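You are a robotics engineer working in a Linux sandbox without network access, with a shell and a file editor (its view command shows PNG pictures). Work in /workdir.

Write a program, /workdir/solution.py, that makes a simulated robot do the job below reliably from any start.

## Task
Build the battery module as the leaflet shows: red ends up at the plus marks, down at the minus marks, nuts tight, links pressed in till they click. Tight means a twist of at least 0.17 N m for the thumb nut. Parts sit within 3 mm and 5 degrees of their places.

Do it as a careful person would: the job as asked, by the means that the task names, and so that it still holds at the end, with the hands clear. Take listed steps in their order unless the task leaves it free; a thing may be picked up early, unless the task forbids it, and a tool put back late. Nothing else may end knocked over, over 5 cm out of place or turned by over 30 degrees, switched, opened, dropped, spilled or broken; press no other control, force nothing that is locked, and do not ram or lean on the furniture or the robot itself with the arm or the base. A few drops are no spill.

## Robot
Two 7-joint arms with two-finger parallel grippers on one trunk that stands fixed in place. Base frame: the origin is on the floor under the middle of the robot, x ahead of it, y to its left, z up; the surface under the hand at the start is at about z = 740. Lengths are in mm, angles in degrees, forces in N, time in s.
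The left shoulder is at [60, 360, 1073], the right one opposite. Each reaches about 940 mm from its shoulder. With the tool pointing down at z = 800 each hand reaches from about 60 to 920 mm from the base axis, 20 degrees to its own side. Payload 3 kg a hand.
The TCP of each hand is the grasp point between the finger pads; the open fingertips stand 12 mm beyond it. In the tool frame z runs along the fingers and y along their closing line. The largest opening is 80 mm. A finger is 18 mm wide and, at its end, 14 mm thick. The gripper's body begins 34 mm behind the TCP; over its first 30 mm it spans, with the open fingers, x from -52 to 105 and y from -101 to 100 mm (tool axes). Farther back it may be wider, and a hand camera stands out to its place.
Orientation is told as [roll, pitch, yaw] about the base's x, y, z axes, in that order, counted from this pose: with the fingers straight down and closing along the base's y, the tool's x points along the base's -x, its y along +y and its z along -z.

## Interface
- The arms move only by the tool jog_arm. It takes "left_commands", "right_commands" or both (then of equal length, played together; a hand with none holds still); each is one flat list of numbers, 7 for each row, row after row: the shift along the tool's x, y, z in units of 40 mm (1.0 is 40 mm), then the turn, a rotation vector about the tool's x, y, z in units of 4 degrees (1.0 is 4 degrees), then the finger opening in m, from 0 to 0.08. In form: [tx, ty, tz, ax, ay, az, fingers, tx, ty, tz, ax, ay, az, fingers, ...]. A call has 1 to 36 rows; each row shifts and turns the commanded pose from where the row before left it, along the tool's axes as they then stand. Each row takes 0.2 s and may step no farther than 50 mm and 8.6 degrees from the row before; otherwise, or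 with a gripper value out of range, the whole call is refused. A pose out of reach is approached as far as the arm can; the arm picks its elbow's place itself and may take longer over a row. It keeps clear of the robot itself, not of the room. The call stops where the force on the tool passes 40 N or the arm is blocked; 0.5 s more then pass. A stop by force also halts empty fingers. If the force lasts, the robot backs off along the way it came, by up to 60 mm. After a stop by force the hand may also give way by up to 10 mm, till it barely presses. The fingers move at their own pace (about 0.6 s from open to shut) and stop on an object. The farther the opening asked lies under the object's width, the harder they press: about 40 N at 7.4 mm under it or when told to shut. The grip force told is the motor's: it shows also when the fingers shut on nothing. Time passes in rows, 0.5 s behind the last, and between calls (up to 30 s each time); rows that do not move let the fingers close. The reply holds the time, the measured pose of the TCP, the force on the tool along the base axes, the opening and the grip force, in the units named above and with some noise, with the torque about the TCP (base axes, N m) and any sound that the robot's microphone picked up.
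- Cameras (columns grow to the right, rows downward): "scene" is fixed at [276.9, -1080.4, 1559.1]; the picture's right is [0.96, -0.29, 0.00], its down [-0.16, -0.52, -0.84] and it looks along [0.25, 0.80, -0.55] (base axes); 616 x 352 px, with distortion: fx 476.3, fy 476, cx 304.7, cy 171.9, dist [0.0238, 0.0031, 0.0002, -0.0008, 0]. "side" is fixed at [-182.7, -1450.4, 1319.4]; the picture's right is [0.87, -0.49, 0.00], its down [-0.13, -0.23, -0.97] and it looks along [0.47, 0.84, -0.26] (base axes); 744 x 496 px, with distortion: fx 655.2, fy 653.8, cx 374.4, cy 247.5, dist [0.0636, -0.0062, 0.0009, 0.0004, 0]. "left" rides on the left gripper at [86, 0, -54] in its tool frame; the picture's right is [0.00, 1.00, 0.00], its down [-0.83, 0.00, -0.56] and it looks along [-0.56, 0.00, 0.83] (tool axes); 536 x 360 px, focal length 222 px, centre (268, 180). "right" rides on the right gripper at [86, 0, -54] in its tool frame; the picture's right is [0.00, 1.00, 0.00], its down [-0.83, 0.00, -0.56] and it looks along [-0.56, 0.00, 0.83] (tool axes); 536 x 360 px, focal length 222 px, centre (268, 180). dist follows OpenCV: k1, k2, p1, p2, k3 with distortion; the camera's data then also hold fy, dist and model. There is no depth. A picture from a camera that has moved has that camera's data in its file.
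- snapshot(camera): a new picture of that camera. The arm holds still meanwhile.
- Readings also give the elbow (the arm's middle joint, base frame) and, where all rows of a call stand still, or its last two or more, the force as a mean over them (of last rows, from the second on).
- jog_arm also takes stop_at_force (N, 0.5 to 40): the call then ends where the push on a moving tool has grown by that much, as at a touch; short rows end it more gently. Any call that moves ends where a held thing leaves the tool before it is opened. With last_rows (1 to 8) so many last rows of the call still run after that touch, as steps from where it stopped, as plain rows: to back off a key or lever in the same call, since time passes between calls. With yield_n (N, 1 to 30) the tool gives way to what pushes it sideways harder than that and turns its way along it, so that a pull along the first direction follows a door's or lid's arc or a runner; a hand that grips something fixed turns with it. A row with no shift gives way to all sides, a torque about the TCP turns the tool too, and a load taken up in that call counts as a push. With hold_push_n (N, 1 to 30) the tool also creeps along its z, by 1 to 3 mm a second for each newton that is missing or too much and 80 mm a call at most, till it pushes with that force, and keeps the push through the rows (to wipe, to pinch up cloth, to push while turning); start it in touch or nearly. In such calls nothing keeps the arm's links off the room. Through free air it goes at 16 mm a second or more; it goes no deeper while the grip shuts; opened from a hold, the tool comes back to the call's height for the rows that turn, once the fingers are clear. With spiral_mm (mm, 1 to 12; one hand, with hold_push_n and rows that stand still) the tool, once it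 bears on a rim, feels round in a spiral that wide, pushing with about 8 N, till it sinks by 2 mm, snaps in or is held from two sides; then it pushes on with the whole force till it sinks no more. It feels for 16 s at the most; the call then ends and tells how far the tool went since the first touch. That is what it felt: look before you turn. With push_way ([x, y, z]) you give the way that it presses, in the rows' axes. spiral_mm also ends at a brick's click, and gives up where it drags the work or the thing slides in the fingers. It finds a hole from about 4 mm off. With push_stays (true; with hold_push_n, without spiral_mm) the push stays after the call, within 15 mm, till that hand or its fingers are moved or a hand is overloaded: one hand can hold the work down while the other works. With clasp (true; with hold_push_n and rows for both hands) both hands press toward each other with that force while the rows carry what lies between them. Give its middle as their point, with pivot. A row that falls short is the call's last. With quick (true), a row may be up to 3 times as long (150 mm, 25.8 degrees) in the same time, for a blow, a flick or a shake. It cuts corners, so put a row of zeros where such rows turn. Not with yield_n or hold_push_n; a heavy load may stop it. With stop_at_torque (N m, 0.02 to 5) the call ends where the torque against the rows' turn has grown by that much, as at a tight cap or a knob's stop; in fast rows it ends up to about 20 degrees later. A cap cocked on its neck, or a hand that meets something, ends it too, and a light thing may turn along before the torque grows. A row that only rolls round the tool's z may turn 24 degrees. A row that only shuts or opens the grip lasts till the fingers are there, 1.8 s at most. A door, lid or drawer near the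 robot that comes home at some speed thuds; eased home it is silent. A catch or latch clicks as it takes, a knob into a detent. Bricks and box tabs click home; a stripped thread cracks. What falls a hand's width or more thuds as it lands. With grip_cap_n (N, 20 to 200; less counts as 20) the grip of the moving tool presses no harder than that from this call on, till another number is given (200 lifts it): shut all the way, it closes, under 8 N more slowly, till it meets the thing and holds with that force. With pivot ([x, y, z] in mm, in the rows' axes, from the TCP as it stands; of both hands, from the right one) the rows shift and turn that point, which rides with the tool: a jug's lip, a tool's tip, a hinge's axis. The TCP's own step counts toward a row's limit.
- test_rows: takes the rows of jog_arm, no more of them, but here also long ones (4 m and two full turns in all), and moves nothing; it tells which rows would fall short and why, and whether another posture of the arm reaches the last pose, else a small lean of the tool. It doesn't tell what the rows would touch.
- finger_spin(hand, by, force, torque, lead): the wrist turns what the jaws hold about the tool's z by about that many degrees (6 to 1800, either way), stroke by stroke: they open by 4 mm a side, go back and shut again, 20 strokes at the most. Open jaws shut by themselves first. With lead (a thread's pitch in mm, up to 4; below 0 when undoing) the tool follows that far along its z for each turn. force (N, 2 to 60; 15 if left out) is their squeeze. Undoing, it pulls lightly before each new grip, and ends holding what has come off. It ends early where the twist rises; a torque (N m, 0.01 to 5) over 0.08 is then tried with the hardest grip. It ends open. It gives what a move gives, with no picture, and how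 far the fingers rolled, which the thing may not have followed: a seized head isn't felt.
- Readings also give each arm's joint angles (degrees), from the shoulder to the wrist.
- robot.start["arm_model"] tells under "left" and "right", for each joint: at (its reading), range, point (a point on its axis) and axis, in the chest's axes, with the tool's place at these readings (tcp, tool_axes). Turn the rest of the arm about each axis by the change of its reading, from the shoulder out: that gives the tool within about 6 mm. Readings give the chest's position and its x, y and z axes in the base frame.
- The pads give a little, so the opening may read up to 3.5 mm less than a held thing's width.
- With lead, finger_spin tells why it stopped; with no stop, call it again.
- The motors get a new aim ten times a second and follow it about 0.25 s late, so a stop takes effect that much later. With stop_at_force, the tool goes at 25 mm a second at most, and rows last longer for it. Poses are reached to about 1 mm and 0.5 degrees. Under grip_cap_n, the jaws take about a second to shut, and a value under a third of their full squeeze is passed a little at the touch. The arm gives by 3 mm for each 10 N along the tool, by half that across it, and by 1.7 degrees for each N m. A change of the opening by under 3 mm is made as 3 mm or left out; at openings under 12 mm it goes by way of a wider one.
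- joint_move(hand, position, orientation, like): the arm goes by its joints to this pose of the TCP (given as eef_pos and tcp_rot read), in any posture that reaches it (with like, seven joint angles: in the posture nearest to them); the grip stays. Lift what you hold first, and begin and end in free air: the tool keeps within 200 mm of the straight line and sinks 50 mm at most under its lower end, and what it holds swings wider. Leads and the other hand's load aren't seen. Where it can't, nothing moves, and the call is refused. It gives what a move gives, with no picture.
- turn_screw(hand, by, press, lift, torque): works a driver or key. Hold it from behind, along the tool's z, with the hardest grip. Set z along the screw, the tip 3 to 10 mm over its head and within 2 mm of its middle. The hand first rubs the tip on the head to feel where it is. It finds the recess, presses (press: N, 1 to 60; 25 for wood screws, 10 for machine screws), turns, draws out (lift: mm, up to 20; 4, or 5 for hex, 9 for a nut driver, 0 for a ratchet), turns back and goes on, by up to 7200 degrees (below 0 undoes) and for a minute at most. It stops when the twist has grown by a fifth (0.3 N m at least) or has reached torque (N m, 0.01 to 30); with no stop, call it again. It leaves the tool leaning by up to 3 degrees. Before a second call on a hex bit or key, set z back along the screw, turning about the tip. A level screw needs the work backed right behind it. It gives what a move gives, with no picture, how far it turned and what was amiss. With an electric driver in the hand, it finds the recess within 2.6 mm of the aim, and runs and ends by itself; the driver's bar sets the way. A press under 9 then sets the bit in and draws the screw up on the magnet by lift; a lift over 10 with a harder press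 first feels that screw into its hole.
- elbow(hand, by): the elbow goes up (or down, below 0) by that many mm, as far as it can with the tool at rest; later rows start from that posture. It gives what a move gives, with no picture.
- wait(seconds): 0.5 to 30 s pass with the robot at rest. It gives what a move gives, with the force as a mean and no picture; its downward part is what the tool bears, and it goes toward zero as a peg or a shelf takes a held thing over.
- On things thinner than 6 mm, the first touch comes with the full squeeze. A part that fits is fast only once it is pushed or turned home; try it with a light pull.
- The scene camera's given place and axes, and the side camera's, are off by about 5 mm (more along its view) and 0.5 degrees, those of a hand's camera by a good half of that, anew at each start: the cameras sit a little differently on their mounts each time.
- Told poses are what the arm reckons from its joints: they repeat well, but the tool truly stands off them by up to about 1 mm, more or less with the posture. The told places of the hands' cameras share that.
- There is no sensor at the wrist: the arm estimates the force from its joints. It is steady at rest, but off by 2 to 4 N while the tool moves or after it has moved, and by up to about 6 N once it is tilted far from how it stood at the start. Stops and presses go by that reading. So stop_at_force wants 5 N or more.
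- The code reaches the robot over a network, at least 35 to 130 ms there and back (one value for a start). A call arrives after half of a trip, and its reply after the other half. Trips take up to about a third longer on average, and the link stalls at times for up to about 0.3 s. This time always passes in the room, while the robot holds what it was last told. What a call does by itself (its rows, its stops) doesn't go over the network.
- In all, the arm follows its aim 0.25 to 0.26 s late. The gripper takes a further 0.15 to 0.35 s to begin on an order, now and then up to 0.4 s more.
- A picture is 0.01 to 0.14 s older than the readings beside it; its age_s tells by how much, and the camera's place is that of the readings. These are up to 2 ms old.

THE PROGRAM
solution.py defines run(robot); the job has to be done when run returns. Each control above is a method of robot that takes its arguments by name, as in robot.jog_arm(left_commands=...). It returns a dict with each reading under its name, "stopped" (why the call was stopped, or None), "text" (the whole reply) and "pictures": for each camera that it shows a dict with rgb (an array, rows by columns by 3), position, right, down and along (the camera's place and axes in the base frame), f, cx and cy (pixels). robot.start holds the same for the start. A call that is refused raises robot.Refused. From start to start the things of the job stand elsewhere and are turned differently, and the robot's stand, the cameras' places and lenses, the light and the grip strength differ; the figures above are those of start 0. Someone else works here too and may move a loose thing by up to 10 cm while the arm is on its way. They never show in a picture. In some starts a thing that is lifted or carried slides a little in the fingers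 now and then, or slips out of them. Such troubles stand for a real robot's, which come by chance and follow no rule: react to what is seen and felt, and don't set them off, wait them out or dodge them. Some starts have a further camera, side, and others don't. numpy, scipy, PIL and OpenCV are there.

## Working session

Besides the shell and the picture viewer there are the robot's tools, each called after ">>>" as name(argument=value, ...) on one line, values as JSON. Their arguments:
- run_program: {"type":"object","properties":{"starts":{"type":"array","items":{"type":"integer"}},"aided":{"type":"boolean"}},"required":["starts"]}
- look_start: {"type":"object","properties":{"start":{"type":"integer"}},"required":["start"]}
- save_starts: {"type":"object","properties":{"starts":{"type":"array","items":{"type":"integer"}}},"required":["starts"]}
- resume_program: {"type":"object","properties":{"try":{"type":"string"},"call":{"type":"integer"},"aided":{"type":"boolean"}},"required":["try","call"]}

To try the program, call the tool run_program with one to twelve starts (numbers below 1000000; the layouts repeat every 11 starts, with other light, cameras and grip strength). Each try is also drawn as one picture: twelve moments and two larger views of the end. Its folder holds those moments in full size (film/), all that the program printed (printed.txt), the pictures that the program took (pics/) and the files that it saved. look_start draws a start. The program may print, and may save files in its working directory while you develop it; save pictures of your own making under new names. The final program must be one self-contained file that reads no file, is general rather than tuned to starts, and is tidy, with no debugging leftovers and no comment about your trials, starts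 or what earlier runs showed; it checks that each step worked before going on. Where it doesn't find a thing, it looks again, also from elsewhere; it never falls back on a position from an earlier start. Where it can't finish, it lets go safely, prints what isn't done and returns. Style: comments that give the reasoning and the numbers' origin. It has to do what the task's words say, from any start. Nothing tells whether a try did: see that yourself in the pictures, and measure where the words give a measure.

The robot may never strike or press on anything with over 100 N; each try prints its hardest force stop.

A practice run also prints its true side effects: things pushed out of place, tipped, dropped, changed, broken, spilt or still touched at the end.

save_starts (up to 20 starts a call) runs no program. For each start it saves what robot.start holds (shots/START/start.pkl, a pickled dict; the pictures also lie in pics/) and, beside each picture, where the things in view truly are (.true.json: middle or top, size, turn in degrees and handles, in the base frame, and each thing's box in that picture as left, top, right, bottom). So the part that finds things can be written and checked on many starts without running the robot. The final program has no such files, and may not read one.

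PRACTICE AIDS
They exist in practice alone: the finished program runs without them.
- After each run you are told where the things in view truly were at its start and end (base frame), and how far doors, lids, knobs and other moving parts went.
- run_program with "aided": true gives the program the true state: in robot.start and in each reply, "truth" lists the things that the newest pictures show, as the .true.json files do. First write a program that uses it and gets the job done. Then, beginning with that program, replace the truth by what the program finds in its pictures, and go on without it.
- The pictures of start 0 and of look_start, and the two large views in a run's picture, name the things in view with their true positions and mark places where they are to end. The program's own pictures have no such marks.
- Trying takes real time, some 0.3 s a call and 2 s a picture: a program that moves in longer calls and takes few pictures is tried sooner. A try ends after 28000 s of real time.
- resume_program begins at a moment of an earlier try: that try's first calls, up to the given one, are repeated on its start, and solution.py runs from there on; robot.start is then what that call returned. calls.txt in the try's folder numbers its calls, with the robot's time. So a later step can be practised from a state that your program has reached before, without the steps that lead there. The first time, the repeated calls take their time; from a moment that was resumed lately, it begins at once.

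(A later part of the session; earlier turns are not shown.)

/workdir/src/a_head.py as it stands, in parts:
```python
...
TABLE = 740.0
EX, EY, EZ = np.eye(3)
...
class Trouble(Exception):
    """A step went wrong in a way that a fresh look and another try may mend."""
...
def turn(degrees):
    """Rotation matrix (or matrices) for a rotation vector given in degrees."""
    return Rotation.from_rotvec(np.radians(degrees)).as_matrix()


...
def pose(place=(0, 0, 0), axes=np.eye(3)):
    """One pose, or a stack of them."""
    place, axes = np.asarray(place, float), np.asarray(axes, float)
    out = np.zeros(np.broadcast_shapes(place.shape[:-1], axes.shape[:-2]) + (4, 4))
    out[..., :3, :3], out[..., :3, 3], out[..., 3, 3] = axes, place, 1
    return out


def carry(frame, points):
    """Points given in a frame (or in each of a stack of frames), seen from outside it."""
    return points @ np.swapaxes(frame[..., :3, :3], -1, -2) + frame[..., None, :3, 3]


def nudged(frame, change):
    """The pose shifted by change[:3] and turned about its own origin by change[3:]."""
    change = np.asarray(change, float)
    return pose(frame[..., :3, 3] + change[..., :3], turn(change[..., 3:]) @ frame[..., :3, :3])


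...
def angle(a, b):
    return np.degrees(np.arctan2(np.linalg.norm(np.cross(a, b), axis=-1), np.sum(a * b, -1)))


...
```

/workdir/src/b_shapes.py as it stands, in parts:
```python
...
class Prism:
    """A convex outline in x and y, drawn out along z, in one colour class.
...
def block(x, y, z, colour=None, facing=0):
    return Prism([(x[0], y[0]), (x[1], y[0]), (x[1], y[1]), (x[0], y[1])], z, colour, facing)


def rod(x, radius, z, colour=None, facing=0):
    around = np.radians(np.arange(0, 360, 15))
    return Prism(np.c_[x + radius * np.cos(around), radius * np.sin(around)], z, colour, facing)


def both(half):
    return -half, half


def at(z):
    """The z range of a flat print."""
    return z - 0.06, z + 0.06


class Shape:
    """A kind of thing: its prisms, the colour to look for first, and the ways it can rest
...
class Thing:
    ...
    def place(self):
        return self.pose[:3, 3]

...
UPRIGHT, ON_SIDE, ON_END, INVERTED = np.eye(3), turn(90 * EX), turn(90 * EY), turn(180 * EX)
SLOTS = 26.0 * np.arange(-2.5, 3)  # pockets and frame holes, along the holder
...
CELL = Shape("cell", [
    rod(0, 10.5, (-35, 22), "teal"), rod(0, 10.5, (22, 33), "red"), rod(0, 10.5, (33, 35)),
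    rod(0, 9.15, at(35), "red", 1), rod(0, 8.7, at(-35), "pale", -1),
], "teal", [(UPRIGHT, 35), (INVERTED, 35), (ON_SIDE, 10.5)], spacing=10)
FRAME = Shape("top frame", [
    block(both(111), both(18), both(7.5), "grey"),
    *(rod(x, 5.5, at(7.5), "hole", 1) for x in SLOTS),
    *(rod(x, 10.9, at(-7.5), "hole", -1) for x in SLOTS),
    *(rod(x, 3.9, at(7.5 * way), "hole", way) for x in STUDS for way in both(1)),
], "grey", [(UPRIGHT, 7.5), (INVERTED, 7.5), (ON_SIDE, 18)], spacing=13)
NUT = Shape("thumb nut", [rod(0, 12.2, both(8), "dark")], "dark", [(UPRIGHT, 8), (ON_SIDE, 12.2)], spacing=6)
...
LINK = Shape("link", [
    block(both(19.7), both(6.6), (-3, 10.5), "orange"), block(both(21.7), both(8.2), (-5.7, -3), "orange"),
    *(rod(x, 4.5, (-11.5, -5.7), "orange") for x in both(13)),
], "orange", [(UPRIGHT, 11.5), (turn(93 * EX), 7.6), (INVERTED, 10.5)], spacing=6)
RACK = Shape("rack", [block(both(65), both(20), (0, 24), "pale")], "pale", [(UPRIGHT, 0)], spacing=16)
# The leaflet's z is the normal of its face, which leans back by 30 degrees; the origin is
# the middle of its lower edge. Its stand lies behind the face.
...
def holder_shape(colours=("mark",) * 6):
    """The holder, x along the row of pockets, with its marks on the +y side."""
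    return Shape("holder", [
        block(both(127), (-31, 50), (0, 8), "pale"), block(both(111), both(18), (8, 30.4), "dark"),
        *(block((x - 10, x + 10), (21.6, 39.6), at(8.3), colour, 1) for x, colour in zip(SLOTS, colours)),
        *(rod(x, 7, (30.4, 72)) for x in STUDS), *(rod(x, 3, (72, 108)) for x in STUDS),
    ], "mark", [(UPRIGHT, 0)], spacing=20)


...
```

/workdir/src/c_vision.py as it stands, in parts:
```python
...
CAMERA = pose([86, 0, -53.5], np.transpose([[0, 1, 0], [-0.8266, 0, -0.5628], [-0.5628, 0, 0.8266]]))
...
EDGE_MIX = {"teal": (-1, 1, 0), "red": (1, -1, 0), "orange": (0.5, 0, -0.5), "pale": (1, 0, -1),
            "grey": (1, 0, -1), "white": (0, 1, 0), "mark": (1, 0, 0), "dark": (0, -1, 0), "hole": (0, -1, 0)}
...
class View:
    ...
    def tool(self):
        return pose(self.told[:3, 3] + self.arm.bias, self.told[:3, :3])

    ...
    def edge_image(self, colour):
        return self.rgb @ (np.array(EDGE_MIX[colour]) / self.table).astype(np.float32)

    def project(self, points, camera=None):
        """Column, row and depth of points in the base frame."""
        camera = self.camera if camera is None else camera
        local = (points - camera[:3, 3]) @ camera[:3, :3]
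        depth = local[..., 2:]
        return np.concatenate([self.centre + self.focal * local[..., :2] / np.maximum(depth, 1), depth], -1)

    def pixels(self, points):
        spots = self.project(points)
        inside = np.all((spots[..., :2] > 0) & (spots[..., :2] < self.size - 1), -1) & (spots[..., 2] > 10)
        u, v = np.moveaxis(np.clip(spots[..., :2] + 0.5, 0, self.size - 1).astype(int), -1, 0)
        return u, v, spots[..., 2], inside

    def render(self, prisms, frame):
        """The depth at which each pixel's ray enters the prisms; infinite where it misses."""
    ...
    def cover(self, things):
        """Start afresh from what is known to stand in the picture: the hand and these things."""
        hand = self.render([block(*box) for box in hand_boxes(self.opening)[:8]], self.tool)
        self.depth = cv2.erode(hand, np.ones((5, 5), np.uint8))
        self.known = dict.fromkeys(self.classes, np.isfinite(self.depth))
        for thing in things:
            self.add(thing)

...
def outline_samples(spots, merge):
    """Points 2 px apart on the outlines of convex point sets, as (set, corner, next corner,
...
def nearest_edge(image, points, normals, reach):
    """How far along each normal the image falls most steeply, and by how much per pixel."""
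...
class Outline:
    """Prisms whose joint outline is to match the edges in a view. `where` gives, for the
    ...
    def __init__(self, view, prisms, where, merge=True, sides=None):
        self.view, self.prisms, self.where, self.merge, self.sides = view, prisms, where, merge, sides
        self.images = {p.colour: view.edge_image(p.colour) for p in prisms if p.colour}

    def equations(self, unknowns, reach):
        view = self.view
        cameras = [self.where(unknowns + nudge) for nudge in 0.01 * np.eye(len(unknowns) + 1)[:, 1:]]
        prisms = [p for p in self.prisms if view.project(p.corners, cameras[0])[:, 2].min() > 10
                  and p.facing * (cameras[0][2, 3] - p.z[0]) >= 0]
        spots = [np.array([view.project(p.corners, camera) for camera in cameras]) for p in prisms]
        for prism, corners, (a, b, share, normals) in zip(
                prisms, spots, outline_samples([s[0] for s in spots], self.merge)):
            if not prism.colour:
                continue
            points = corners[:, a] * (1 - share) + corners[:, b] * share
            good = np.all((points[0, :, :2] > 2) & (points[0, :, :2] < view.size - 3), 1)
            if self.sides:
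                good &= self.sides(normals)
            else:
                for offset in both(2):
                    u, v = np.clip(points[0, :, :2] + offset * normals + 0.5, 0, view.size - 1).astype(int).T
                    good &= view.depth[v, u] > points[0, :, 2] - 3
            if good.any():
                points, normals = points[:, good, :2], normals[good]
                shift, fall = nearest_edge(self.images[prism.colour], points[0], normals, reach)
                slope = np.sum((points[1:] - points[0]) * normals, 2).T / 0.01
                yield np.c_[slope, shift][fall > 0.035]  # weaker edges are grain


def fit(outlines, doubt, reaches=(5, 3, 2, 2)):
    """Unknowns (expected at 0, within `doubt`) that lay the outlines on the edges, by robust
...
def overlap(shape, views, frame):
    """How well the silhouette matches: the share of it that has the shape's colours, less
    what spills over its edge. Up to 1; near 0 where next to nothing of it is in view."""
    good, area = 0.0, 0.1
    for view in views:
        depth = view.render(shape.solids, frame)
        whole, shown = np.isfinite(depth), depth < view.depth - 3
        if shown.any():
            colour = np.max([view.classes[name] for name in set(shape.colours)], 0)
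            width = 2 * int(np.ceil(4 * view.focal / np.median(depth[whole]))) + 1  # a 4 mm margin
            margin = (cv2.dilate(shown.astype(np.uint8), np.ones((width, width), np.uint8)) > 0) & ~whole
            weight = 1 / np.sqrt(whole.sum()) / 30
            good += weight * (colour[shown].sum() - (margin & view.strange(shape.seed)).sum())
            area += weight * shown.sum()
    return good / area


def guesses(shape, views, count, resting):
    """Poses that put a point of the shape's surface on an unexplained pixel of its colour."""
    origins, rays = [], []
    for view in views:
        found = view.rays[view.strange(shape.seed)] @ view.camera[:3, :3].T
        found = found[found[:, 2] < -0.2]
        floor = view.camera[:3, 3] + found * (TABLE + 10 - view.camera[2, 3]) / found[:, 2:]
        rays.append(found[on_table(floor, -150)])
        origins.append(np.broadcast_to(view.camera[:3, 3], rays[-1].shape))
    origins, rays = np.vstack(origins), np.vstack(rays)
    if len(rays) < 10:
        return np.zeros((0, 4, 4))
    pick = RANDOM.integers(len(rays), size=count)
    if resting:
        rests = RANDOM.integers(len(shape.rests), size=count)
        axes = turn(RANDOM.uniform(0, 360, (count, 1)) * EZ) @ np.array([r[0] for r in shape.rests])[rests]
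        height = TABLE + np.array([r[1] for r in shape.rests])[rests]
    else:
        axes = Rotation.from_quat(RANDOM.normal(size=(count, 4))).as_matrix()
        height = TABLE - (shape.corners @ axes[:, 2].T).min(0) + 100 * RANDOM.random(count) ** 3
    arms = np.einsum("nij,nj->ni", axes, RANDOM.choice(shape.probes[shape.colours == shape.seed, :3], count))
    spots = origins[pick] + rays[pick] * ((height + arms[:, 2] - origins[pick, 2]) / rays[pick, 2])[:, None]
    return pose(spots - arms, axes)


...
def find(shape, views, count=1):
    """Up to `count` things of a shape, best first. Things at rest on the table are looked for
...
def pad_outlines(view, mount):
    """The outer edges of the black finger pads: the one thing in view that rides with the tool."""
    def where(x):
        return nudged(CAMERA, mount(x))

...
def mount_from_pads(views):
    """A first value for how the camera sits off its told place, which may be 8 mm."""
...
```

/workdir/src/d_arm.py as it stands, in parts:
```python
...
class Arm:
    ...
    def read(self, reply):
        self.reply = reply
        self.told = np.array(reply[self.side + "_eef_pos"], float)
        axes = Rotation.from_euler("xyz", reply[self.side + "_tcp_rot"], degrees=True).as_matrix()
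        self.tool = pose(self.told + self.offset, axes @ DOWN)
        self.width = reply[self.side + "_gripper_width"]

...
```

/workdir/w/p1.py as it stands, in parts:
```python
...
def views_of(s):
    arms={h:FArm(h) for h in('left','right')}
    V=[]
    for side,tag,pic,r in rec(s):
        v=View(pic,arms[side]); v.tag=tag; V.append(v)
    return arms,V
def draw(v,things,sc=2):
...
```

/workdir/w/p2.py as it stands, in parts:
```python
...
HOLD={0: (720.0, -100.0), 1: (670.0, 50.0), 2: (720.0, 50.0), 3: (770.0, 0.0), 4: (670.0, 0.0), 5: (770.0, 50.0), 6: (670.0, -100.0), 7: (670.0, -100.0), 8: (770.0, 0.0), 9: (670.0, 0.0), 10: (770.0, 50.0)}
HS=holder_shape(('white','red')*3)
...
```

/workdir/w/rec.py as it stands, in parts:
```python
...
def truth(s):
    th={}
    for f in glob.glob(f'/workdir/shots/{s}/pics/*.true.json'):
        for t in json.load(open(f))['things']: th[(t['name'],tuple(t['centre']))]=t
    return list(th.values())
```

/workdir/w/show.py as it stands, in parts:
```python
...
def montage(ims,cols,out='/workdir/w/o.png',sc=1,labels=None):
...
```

```bash
cd /workdir && sed -i 's/^PAD = .*/PAD = [8.45, 9.3, 10.1, -8.4, 7.94, -5.1]/' src/b_shapes.py && cat > w/p3.py <<'EOF'
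exec(open('/workdir/w/p2.py').read().split('out=[]')[0])
out=[]
def calib(s,a,vs):
    H=pose([*HOLD[s],740],turn(90*EZ))
    a.mount=m0=mount_from_pads(vs[:2])
    for v in vs: v.cover([])
    def mk(v): return lambda x: np.linalg.inv(nudged(H,[*x[6:9],0,0,x[9]]))@v.tool@nudged(CAMERA,m0+x[:6])
    O=[Outline(v,[p for p in HS.prisms if p.facing],mk(v),merge=False) for v in vs]
    for v in vs[-2:]: O+=pad_outlines(v,lambda x:m0+x[:6])
    x,ms=fit(O,[4,4,4,.5,.5,.5,5,5,2,2],(5,3,2,2))
    a.mount=m0+x[:6]
    return nudged(H,[*x[6:9],0,0,x[9]])
def pfit(make,x0,sig,vs,H,merge=True,sides=None,reach=(3,2,2)):
    # shape-parameter fit
    class O(Outline):
        def equations(self,unk,reach):
            view=self.view; cam=np.linalg.inv(H)@view.camera
            P=[make(x0+unk+n) for n in 0.01*np.eye(len(unk)+1)[:,1:]]
            spots=[np.array([view.project(p[k].corners,cam) for p in P]) for k in range(len(P[0]))]
            for prism,c,(a,b,sh,n) in zip(P[0],spots,outline_samples([q[0] for q in spots],merge)):
                if not prism.colour or c[0,:,2].min()<10: continue
                pts=c[:,a]*(1-sh)+c[:,b]*sh
                good=np.all((pts[0,:,:2]>2)&(pts[0,:,:2]<view.size-3),1)
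                u,v=np.clip(pts[0,:,:2]+.5,0,view.size-1).astype(int).T; good&=view.depth[v,u]>pts[0,:,2]-3
                if not good.any(): continue
                pts,n=pts[:,good,:2],n[good]
                shift,fall=nearest_edge(view.edge_image(prism.colour),pts[0],n,reach)
                yield np.c_[np.sum((pts[1:]-pts[0])*n,2).T/.01,shift][fall>.02]
    x0=np.array(x0,float)
    x,n=fit([O(v,[],None) for v in vs],sig,reach)
    return x0+x
if __name__=='__main__':
  for s in range(11):
    arms,V=views_of(s)
    for h,a in arms.items():
        vs=[v for v in V if v.arm is a]
        H=calib(s,a,vs); vs=[v for v in vs if v.tag=='holder']
        b=pfit(lambda x:[block((x[0]-x[1],x[0]+x[1]),(x[2]-x[3],x[2]+x[3]),(8,x[4]),'dark')],[0,111,0,18,30.4],[2]*5,vs,H)
        p=pfit(lambda x:[block(both(x[0]),(x[1],x[2]),(0,8),'pale')],[121,-31,44],[3]*3,vs,H,reach=(6,4,3,2))
        def R(x,y,r,z,c): return Prism(rod(x,r,z).outline+[0,y],z,c)
        k=pfit(lambda x:[R(c+x[0],x[1],x[2],at(x[3]),'hole') for c in SLOTS],[0,0,11.5,30.4],[1,1,1,1],vs,H,merge=False,reach=(2,2,2))
        st=pfit(lambda x:[q for w in both(1) for q in (R(w*x[2]+x[0],x[1],x[3],(72,x[4]),'pale'),R(w*x[2]+x[0],x[1],7,(30,x[5]),'pale'))],[0,0,98,3,108,72],[1,1,1,1,2,2],vs,H)
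        m=pfit(lambda x:[block((c-x[0],c+x[0]),(30.6-x[1],30.6+x[1]),at(8.3),col) for c,col in zip(SLOTS,('white','red')*3)],[10,9],[1,1],vs,H,merge=False)
        print(s,h[0],H[2,3].round(2),b,p,k,st,m); out.append(np.r_[b,p,k,st,m])
  print(np.median(out,0)); print(np.std(out,0))
EOF
time python3 w/p3.py
```

```text
0 l 739.89 [ -0.14 111.    -0.55  18.02  31.34] [123.99 -30.79  44.25] [-0.37  0.04 11.54 30.74] [  0.06  -0.57  97.86   2.94 106.4   73.39] [10.06  9.1 ]
0 r 740.04 [  0.07 111.07  -0.63  18.02  31.07] [123.85 -32.    44.37] [-0.4   0.06 11.51 30.91] [  0.01  -0.45  97.71   2.96 106.5   73.74] [10.1   9.11]
1 l 739.84 [ -0.19 110.76  -0.47  17.86  32.06] [124.42 -30.06  44.12] [-0.49 -0.03 11.62 31.18] [  0.11  -0.58  97.93   2.93 106.27  73.76] [10.12  9.11]
1 r 740.19 [ -0.01 110.95  -0.61  17.94  30.93] [123.94 -29.09  44.52] [-0.47 -0.07 11.49 30.66] [ -0.02  -0.39  97.79   3.04 106.3   73.85] [10.16  9.16]
2 l 739.93 [ -0.08 111.12  -0.73  17.94  30.91] [124.24 -32.07  44.44] [-0.35 -0.06 11.58 30.81] [  0.11  -0.6   97.99   3.06 106.21  73.63] [10.18  9.15]
2 r 739.51 [  0.09 110.96  -0.6   18.01  31.21] [123.88 -30.97  44.4 ] [-0.31  0.04 11.54 30.81] [  0.12  -0.81  97.95   2.97 105.72  73.17] [10.11  9.12]
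3 l 739.69 [  0.09 112.08  -1.09  18.24  29.61] [124.32 -30.93  44.41] [-0.56 -0.01 11.47 30.86] [ -0.56  -0.13  98.16   2.96 106.6   73.94] [10.27  9.27]
3 r 740.32 [  0.02 110.84  -0.59  17.84  30.87] [123.81 -28.76  44.53] [-0.38 -0.06 11.42 30.31] [  0.05  -0.54  98.01   3.1  105.27  73.44] [10.22  9.21]
4 l 740.01 [ -0.25 110.36  -0.38  17.83  31.9 ] [124.06 -29.59  44.26] [-0.26  0.07 11.48 30.72] [  0.06  -0.7   97.94   2.95 106.6   73.14] [10.08  9.09]
4 r 740.08 [  0.01 111.42  -0.71  18.11  30.41] [123.89 -30.1   44.4 ] [-0.3   0.05 11.51 30.72] [  0.    -0.49  97.83   2.97 106.4   73.52] [10.11  9.15]
5 l 739.77 [  0.03 110.66  -0.37  17.87  31.91] [124.   -29.52  43.87] [-0.38  0.1  11.52 30.71] [ -0.02  -0.56  97.93   2.81 106.31  73.12] [10.08  9.06]
5 r 740.29 [  0.09 110.93  -0.53  18.01  31.17] [123.23 -31.71  44.43] [-0.41  0.17 11.54 30.75] [ -0.05  -0.84  97.85   2.81 105.23  70.64] [10.07  9.09]
6 l 739.86 [  0.07 110.89  -0.6   17.95  30.92] [123.81 -29.    44.5 ] [-0.32 -0.15 11.52 30.57] [  0.16  -0.41  97.81   3.03 106.18  73.61] [10.16  9.16]
6 r 739.96 [ -0.17 110.86  -0.53  17.96  31.53] [124.04 -35.33  44.32] [-0.38  0.04 11.43 30.77] [  0.09  -0.57  97.9    2.98 106.29  73.46] [10.08  9.09]
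7 l 740.08 [  0.05 111.    -0.62  17.96  31.  ] [123.97 -29.96  44.42] [-0.39 -0.08 11.56 30.73] [ -0.    -0.43  97.82   3.04 105.88  73.93] [10.15  9.16]
7 r 739.81 [ -0.01 111.82  -0.93  18.16  29.62] [123.98 -31.7   44.46] [-0.32 -0.02 11.47 30.82] [ -0.01  -0.41  97.93   3.03 106.6   73.72] [10.2   9.21]
8 l 740.16 [  0.1  110.71  -0.51  17.84  30.99] [123.65 -28.47  44.49] [-0.29 -0.03 11.45 30.4 ] [  0.23  -0.31  97.78   2.94 106.3   73.14] [10.16  9.18]
8 r 739.32 [  0.06 111.05  -0.69  18.09  31.12] [123.86 -31.24  44.25] [-0.35 -0.04 11.54 30.77] [  0.14  -0.78  98.01   2.81 106.59  73.35] [10.05  9.08]
9 l 739.33 [ -0.05 111.61  -0.81  18.16  30.47] [124.03 -30.61  44.2 ] [-0.43 -0.02 11.6  30.94] [  0.05  -0.32  97.74   3.02 106.59  74.01] [10.07  9.08]
9 r 740.67 [  0.07 110.88  -0.55  17.88  31.34] [123.97 -30.81  44.49] [-0.41  0.06 11.48 30.79] [  0.03  -0.43  97.94   2.98 106.45  73.65] [10.13  9.16]
10 l 740.29 [  0.09 110.76  -0.51  17.86  31.14] [123.89 -29.92  44.47] [-0.33 -0.   11.49 30.56] [  0.09  -0.42  97.78   2.95 106.09  73.71] [10.17  9.17]
10 r 739.93 [  0.46 111.28  -0.6   18.06  31.23] [123.74 -31.71  39.63] [-0.43  0.04 11.51 30.97] [  0.03  -0.82  98.12   2.34 106.88  73.28] [10.09  9.08]
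[  0.04 110.95  -0.6   17.96  31.1  123.96 -30.7   44.41  -0.38  -0.01  11.51  30.76   0.05  -0.52  97.91   2.97 106.31  73.57  10.12   9.13]
[0.14 0.38 0.16 0.11 0.6  0.23 1.46 1.   0.07 0.07 0.05 0.18 0.15 0.18 0.11 0.15 0.4  0.66 0.06 0.05]
real	0m17.838s
user	0m27.270s
sys	0m0.490s
```

```bash
cd /workdir && python3 - <<'EOF'
p='src/b_shapes.py'; s=open(p).read()
a=s.index("# The leaflet's z is the normal"); b=s.index("PARTS =")
s=s[:a]+'''# The leaflet (421 x 301, leaning back by 30 degrees) has z along its lower edge and y up.
# The strip of table before it tells it from a larger sheet farther off.
LEAFLET = Shape("leaflet", [
    Prism([(0, 3), (4, 1), (154, 262), (150, 264)], both(210.5), "pale"),
    block((-30, -4), (-0.1, 0), both(210.5), "table"),
], "pale", [(ON_SIDE, 0)], spacing=45)
'''+s[b:]
s=s.replace('block(both(127), (-31, 50), (0, 8), "pale"), block(both(111), both(18), (8, 30.4), "dark")','block(both(124), (-32, 44.5), (0, 8), "pale"), block(both(111), both(18), (8, 31), "dark")')
s=s.replace('(21.6, 39.6)','(22, 40)').replace('(30.4, 72)','(31, 73.5)').replace('(72, 108)','(73.5, 107.5)')
open(p,'w').write(s)
p='src/c_vision.py'; s=open(p).read()
a=s.index("        depth = view.render(shape.solids, frame)\n        whole"); b=s.index("            width = 2 *")
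s=s[:a]+'''        if not view.pixels(carry(frame, shape.probes[:, :3]))[3].any():
            continue
        depth, colour = np.full_like(view.depth, np.inf), np.zeros_like(view.depth)
        for prism in shape.prisms:
            own = view.render([prism], frame)
            front = own < depth
            depth[front], colour[front] = own[front], view.classes[prism.colour][front] if prism.colour else 1
        whole, shown = np.isfinite(depth), depth < view.depth - 3
        if shown.any():
'''+s[b:]
s=s.replace('''self.images = {p.colour: view.edge_image(p.colour) for p in prisms if p.colour}''','''self.images = {colour: view.edge_image(colour) for colour in EDGE_MIX.keys() & {p.colour for p in prisms}}''')
s=s.replace('''            if not prism.colour:
                continue
            points''','''            if prism.colour not in self.images:
                continue
            points''')
s+='''

def calibrate(arm, views, holder):
    """Fit the camera's mount to the finger pads and to the holder's marks, seen from several
    sides. Returns where the holder then stands for this arm."""
    marks, start = [prism for prism in holder.shape.prisms if prism.facing], arm.mount

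    def holder_at(x):
        return nudged(holder.pose, [*x[6:9], 0, 0, x[9]])

    outlines = pad_outlines(views[-1], lambda x: start + x[:6]) + pad_outlines(views[-2], lambda x: start + x[:6])
    for view in views:
        outlines.append(Outline(view, marks, lambda x, tool=view.tool: np.linalg.inv(holder_at(x)) @ tool
                                @ nudged(CAMERA, start + x[:6]), merge=False))
    change, support = fit(outlines, [2, 2, 2, 0.5, 0.5, 0.5, 5, 5, 2, 2], (6, 4, 3, 2, 2))
    if support < 300:
        raise Trouble("the holder's marks are not seen clearly")
    arm.mount = start + change[:6]
    return holder_at(change)


def plus_marks(views, holder):
    """For each pocket, whether its mark is a red plus (else it is a white minus)."""
    votes = np.zeros(6)
    spots = np.array([[[x + dx, 31 + dy, 8.3] for dx in both(6) for dy in both(5)] for x in SLOTS])
    for view in views:
        u, v, depth, inside = view.pixels(carry(holder.pose, spots))
        clear = inside & (depth < view.depth[v, u] + 5)
        votes += np.sum(clear * (view.classes["red"][v, u] - view.classes["white"][v, u]), 1)
    return votes > 0
'''
open(p,'w').write(s)
EOF
cat > w/p4.py <<'EOF'
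exec(open('/workdir/w/p2.py').read().split('out=[]')[0])
L=[]
DBG=lambda *a:L.append(a)
def perceive(s,use=None):
    arms,V=views_of(s)
    t=time.time()
    for a in arms.values(): a.mount=mount_from_pads([v for v in V if v.arm is a][:2])
    for v in V: v.cover([])
    far=[v for v in V if v.tag!='holder' and not (v.tag=='survey' and v.told[0,3]<500 and abs(v.told[1,3])<100)]
    holder,=find(holder_shape(),far)
    pl=plus_marks(far,holder); holder.shape=holder_shape(np.where(pl,'red','white'))
    for v in V: v.cover([])
    Hs=[calibrate(a,[v for v in V if v.arm is a],holder) for a in arms.values()]
    print('start',s,'holder',holder.place,[h[:3,3] for h in Hs],pl.astype(int),round(time.time()-t,1))
    holder.pose=pose([*np.mean([h[:2,3] for h in Hs],0),TABLE],Hs[0][:3,:3])
    for a,h in zip(arms.values(),Hs): a.bias=holder.place-h[:3,3]
    for v in V: v.cover([holder])
    things=[holder]
    for sh,n in ((LEAFLET,1),(FRAME,1),(RACK,2),(CELL,6),(LINK,3),(NUT,2)):
        t=time.time(); L.clear(); f=find(sh,far,n); things+=f
        T=[x for x in truth(s) if sh.name.split()[-1] in x['name'].split()[-1]]
        txt=''
        for th in f:
            if T and sh is not LEAFLET:
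                x=min(T,key=lambda x:np.linalg.norm(x['centre']-th.place)); yaw=np.degrees(np.arctan2(th.pose[1,0],th.pose[0,0]))
                txt+=f" [{np.linalg.norm(x['centre']-th.place):.1f} t{angle(th.pose[:3,2],EZ)-x['tilt']:.0f}"+(f" y{(yaw-x['yaw']+180)%360-180:.0f}]" if sh in(LINK,FRAME) else ']')
            else: txt+=f" {th.place.round()} {np.degrees(np.arctan2(th.pose[1,0],th.pose[0,0])):.0f}"
        print('  ',sh.name,len(f),'/',n,round(time.time()-t,1),'s',txt,' q',[f"{l[1]}{'' if l[3] else 'F'}" for l in L])
    return V,things
if __name__=='__main__':
  for s in map(int,sys.argv[1:]):
    V,things=perceive(s)
  montage([draw(v,things,1) for v in V if v.tag!='holder'],4)
EOF
export OMP_NUM_THREADS=1 OPENBLAS_NUM_THREADS=1; (python3 w/p4.py 0 1 2 3 4 > w/l1.txt 2>&1 & python3 w/p4.py 5 6 7 8 9 10 > w/l2.txt 2>&1; wait); cat w/l1.txt w/l2.txt
```

```text
Traceback (most recent call last):
  File "/workdir/w/p4.py", line 32, in <module>
    V,things=perceive(s)
             ~~~~~~~~^^^
  File "/workdir/w/p4.py", line 10, in perceive
    holder,=find(holder_shape(),far)
    ^^^^^^^
ValueError: not enough values to unpack (expected 1, got 0)
Traceback (most recent call last):
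  File "/workdir/w/p4.py", line 32, in <module>
    V,things=perceive(s)
             ~~~~~~~~^^^
  File "/workdir/w/p4.py", line 10, in perceive
    holder,=find(holder_shape(),far)
    ^^^^^^^
ValueError: not enough values to unpack (expected 1, got 0)
```

```bash
cd /workdir && sed -i 's/shape.probes\[shape.colours == shape.seed, :3\]/shape.probes[np.isin(shape.colours, (shape.seed, "mark")), :3]/' src/c_vision.py && sed -i 's/\], "mark", \[(UPRIGHT/], "red", [(UPRIGHT/' src/b_shapes.py
export OMP_NUM_THREADS=1 OPENBLAS_NUM_THREADS=1; (python3 w/p4.py 0 1 2 3 4 > w/l1.txt 2>&1 & python3 w/p4.py 5 6 7 8 9 10 > w/l2.txt 2>&1; wait); cat w/l1.txt w/l2.txt
```

```text
start 0 holder [ 721.88 -102.21  740.41] [array([ 720.54, -100.64,  739.79]), array([720.31, -99.81, 739.97])] [0 1 0 1 0 1] 2.3
   leaflet 1 / 1 1.1 s  [790. 530. 740.] 92  q ['0.91']
   top frame 1 / 1 3.2 s  [428.0 t0 y-131]  q ['0.56F']
   rack 2 / 2 1.1 s  [889. -15. 740.] -88 [ 894. -144.  740.] -88  q ['0.82', '0.88']
   cell 6 / 6 4.6 s  [0.9 t0] [0.8 t1] [0.6 t1] [4.8 t-1] [4.7 t-1] [1.1 t-1]  q ['0.84', '0.82', '0.82', '0.65F', '0.65F', '0.64F']
   link 3 / 3 4.9 s  [3.8 t87 y-0] [0.5 t1 y-0] [3.0 t87 y179]  q ['0.76F', '0.71F', '0.68F']
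   thumb nut 2 / 2 2.5 s  [4.0 t90] [0.2 t1]  q ['0.73F', '0.15F', '0.65F']
start 1 holder [670.51  48.15 740.77] [array([670.07,  49.39, 739.71]), array([670.18,  49.57, 740.03])] [0 1 0 1 0 1] 2.3
   leaflet 1 / 1 1.3 s  [778. -53. 740.] -6  q ['0.93']
   top frame 1 / 1 2.9 s  [822.2 t0 y6]  q ['0.72F']
   rack 2 / 2 0.9 s  [755. 718. 740.] 180 [631. 754. 740.] -165  q ['0.8', '0.77']
   cell 6 / 6 5.9 s  [0.2 t0] [0.4 t0] [0.5 t1] [4.4 t-1] [1.1 t-1] [0.5 t-1]  q ['0.84', '0.84', '0.75F', '0.62F', '0.51F', '0.57F', '0.56F']
   link 0 / 3 4.8 s   q ['0.51F', '0.48F', '0.51F']
   thumb nut 0 / 2 2.7 s   q ['0.25F', '0.25F', '0.25F']
start 2 holder [720.71  49.04 740.45] [array([719.7 ,  50.28, 739.93]), array([719.95,  49.45, 739.52])] [0 1 0 1 0 1] 2.4
   leaflet 1 / 1 1.4 s  [860. -41. 740.] 11  q ['0.92']
   top frame 1 / 1 3.1 s  [788.2 t180 y-10]  q ['0.73F']
   rack 2 / 2 1.0 s  [709. 717. 740.] 180 [573. 717. 740.] -179  q ['0.79', '0.82']
   cell 5 / 6 6.8 s  [0.3 t0] [0.2 t1] [0.3 t1] [4.4 t-0] [4.7 t-0]  q ['0.84', '0.83', '0.81', '0.62F', '0.55F', '0.54F', '0.55F', '0.52F']
   link 0 / 3 4.8 s   q ['0.42F', '0.43F', '0.42F']
   thumb nut 0 / 2 2.3 s   q ['0.0F', '0.0F', '0.0F']
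start 3 holder [772.69  -0.55 740.14] [array([771.23,  -0.07, 739.79]), array([770.83,  -0.35, 740.43])] [0 1 0 1 0 1] 2.3
   leaflet 1 / 1 1.3 s  [954. -67. 740.] 13  q ['0.87']
   top frame 1 / 1 3.0 s  [772.1 t0 y-77]  q ['0.71F']
   rack 2 / 2 1.1 s  [645. 670. 740.] 180 [960. 206. 740.] 13  q ['0.83', '0.73']
   cell 6 / 6 6.3 s  [1.9 t0] [0.8 t0] [2.8 t1] [4.9 t-0] [2.7 t-3] [4.6 t-0]  q ['0.82', '0.81', '0.82', '0.58F', '0.62F', '0.55F', '0.55F', '0.55F']
   link 3 / 3 5.1 s  [4.0 t88 y1] [3.6 t88 y1] [3.1 t87 y-2]  q ['0.73F', '0.71F', '0.71F']
   thumb nut 2 / 2 1.7 s  [2.1 t2] [406.1 t98]  q ['0.79F', '0.65F']
start 4 holder [671.05   1.11 739.84] [array([669.13,   0.22, 739.96]), array([669.78,  -0.01, 740.08])] [0 1 0 1 0 1] 2.3
   leaflet 1 / 1 1.2 s  [828.   6. 740.] 9  q ['0.85']
   top frame 1 / 1 1.5 s  [196.6 t180 y-142]  q ['0.83']
   rack 2 / 2 1.0 s  [629. 667. 740.] 180 [889. 715. 740.] -174  q ['0.8', '0.71']
   cell 6 / 6 4.5 s  [0.4 t0] [0.5 t0] [0.8 t0] [4.9 t-1] [4.8 t-0] [5.1 t-0]  q ['0.86', '0.86', '0.83', '0.62F', '0.57F', '0.56F']
   link 3 / 3 4.1 s  [485.6 t59 y159] [0.7 t0 y-0] [462.8 t1 y-96]  q ['0.56F', '0.81', '0.82F']
   thumb nut 0 / 2 2.6 s   q ['0.16F', '0.35F', '0.25F']
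start 5 holder [770.83  48.41 739.79] [array([769.4 ,  49.24, 739.82]), array([770.14,  50.33, 740.43])] [0 1 0 1 0 1] 2.3
   leaflet 1 / 1 1.2 s  [944.  75. 740.] -14  q ['0.9']
   top frame 1 / 1 2.9 s  [736.2 t90 y-133]  q ['0.79F']
   rack 2 / 2 0.9 s  [757. 717. 740.] 180 [594. 718. 740.] -180  q ['0.77', '0.78']
   cell 6 / 6 4.8 s  [0.7 t0] [0.4 t1] [0.4 t0] [4.8 t-0] [4.7 t-0] [4.8 t-1]  q ['0.86', '0.85', '0.8F', '0.62F', '0.61F', '0.6F']
   link 3 / 3 4.9 s  [0.8 t1 y-0] [0.9 t2 y1] [1.9 t1 y3]  q ['0.76F', '0.72F', '0.7F']
   thumb nut 0 / 2 2.5 s   q ['0.4F', '0.41F', '0.4F']
start 6 holder [669.56 -99.99 739.87] [array([670.15, -99.34, 739.85]), array([670.13, -99.87, 739.95])] [0 1 0 1 0 1] 2.3
   leaflet 1 / 1 1.2 s  [699. 546. 740.] 90  q ['0.96']
   top frame 1 / 1 2.9 s  [574.2 t0 y-91]  q ['0.79F']
   rack 2 / 2 1.1 s  [ 829. -187.  740.] 87 [ 824. -302.  740.] 87  q ['0.79', '0.84']
   cell 6 / 6 4.5 s  [0.5 t1] [0.5 t0] [0.8 t1] [4.8 t-1] [4.8 t-0] [4.4 t-0]  q ['0.86', '0.82', '0.81', '0.62F', '0.62F', '0.59F']
   link 3 / 3 5.0 s  [4.4 t87 y-177] [4.5 t87 y-179] [0.6 t1 y-0]  q ['0.72F', '0.71F', '0.78F']
   thumb nut 2 / 2 1.3 s  [0.9 t1] [0.4 t1]  q ['0.74F', '0.85']
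start 7 holder [ 670.42 -100.53  740.1 ] [array([669.87, -99.18, 740.03]), array([669.76, -99.77, 739.77])] [0 1 0 1 0 1] 2.5
   leaflet 1 / 1 1.3 s  [712. 546. 740.] 90  q ['0.97']
   top frame 1 / 1 3.1 s  [777.4 t90 y173]  q ['0.67F']
   rack 2 / 2 1.1 s  [858. -53. 740.] -83 [976.  43. 740.] -90  q ['0.76', '0.67']
   cell 6 / 6 4.5 s  [0.8 t1] [0.7 t0] [0.9 t0] [4.7 t-1] [4.8 t-1] [4.4 t-0]  q ['0.84', '0.82', '0.8', '0.6F', '0.58F', '0.55F']
   link 3 / 3 5.1 s  [4.8 t87 y-179] [0.7 t2 y-0] [3.7 t87 y1]  q ['0.77F', '0.75F', '0.7F']
   thumb nut 2 / 2 1.8 s  [1.0 t0] [1.2 t2]  q ['0.72F', '0.74F']
start 8 holder [772.28  -0.66 739.98] [array([770.73,   0.08, 740.26]), array([769.96,   0.28, 739.4 ])] [0 1 0 1 0 1] 2.4
   leaflet 1 / 1 1.2 s  [709. 645. 740.] 90  q ['0.96']
   top frame 1 / 1 3.0 s  [887.8 t90 y70]  q ['0.78F']
   rack 2 / 2 1.1 s  [971.  21. 740.] -98 [ 942. -182.  740.] 81  q ['0.76', '0.74']
   cell 6 / 6 4.5 s  [0.3 t0] [1.2 t1] [1.0 t0] [1.4 t-2] [5.1 t-0] [4.8 t-0]  q ['0.81', '0.8', '0.8', '0.66F', '0.61F', '0.6F']
   link 1 / 3 6.1 s  [3.4 t87 y0]  q ['0.72F', '0.33F', '0.34F', '0.36F']
   thumb nut 1 / 2 3.0 s  [1.0 t1]  q ['0.83', '0.26F', '0.34F', '0.2F']
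start 9 holder [669.72   0.96 739.74] [array([669.83,   1.5 , 739.39]), array([669.98,   0.66, 740.76])] [0 1 0 1 0 1] 2.4
   leaflet 1 / 1 1.3 s  [825. -79. 740.] -8  q ['0.9']
   top frame 1 / 1 1.4 s  [786.6 t90 y-103]  q ['0.82']
   rack 2 / 2 0.9 s  [895. 669. 740.] 179 [883. 738. 740.] -169  q ['0.77', '0.83']
   cell 6 / 6 5.8 s  [1.4 t1] [0.9 t0] [4.7 t-1] [0.7 t0] [5.3 t-0] [5.0 t-1]  q ['0.87', '0.87', '0.62F', '0.74F', '0.55F', '0.55F', '0.55F']
   link 3 / 3 5.1 s  [3.3 t88 y-179] [3.3 t87 y-179] [5.1 t87 y179]  q ['0.76F', '0.74F', '0.74F']
   thumb nut 0 / 2 2.7 s   q ['0.31F', '0.3F', '0.3F']
start 10 holder [770.53  49.81 740.18] [array([769.61,  49.73, 740.11]), array([770.02,  50.67, 739.78])] [0 1 0 1 0 1] 2.4
   leaflet 1 / 1 1.3 s  [724. 694. 740.] 90  q ['0.95']
   top frame 1 / 1 1.5 s  [855.9 t90 y41]  q ['0.81']
   rack 2 / 2 1.1 s  [931. -54. 740.] 78 [982. 160. 740.] 83  q ['0.75', '0.71']
   cell 6 / 6 4.4 s  [1.0 t0] [0.9 t1] [0.7 t0] [1.1 t-1] [4.8 t-0] [5.0 t-0]  q ['0.82', '0.83', '0.81', '0.66F', '0.59F', '0.58F']
   link 3 / 3 5.0 s  [0.9 t1 y0] [3.4 t87 y1] [4.4 t88 y-1]  q ['0.76F', '0.73F', '0.69F']
   thumb nut 2 / 2 0.9 s  [0.1 t0] [0.5 t1]  q ['0.81', '0.84']
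```

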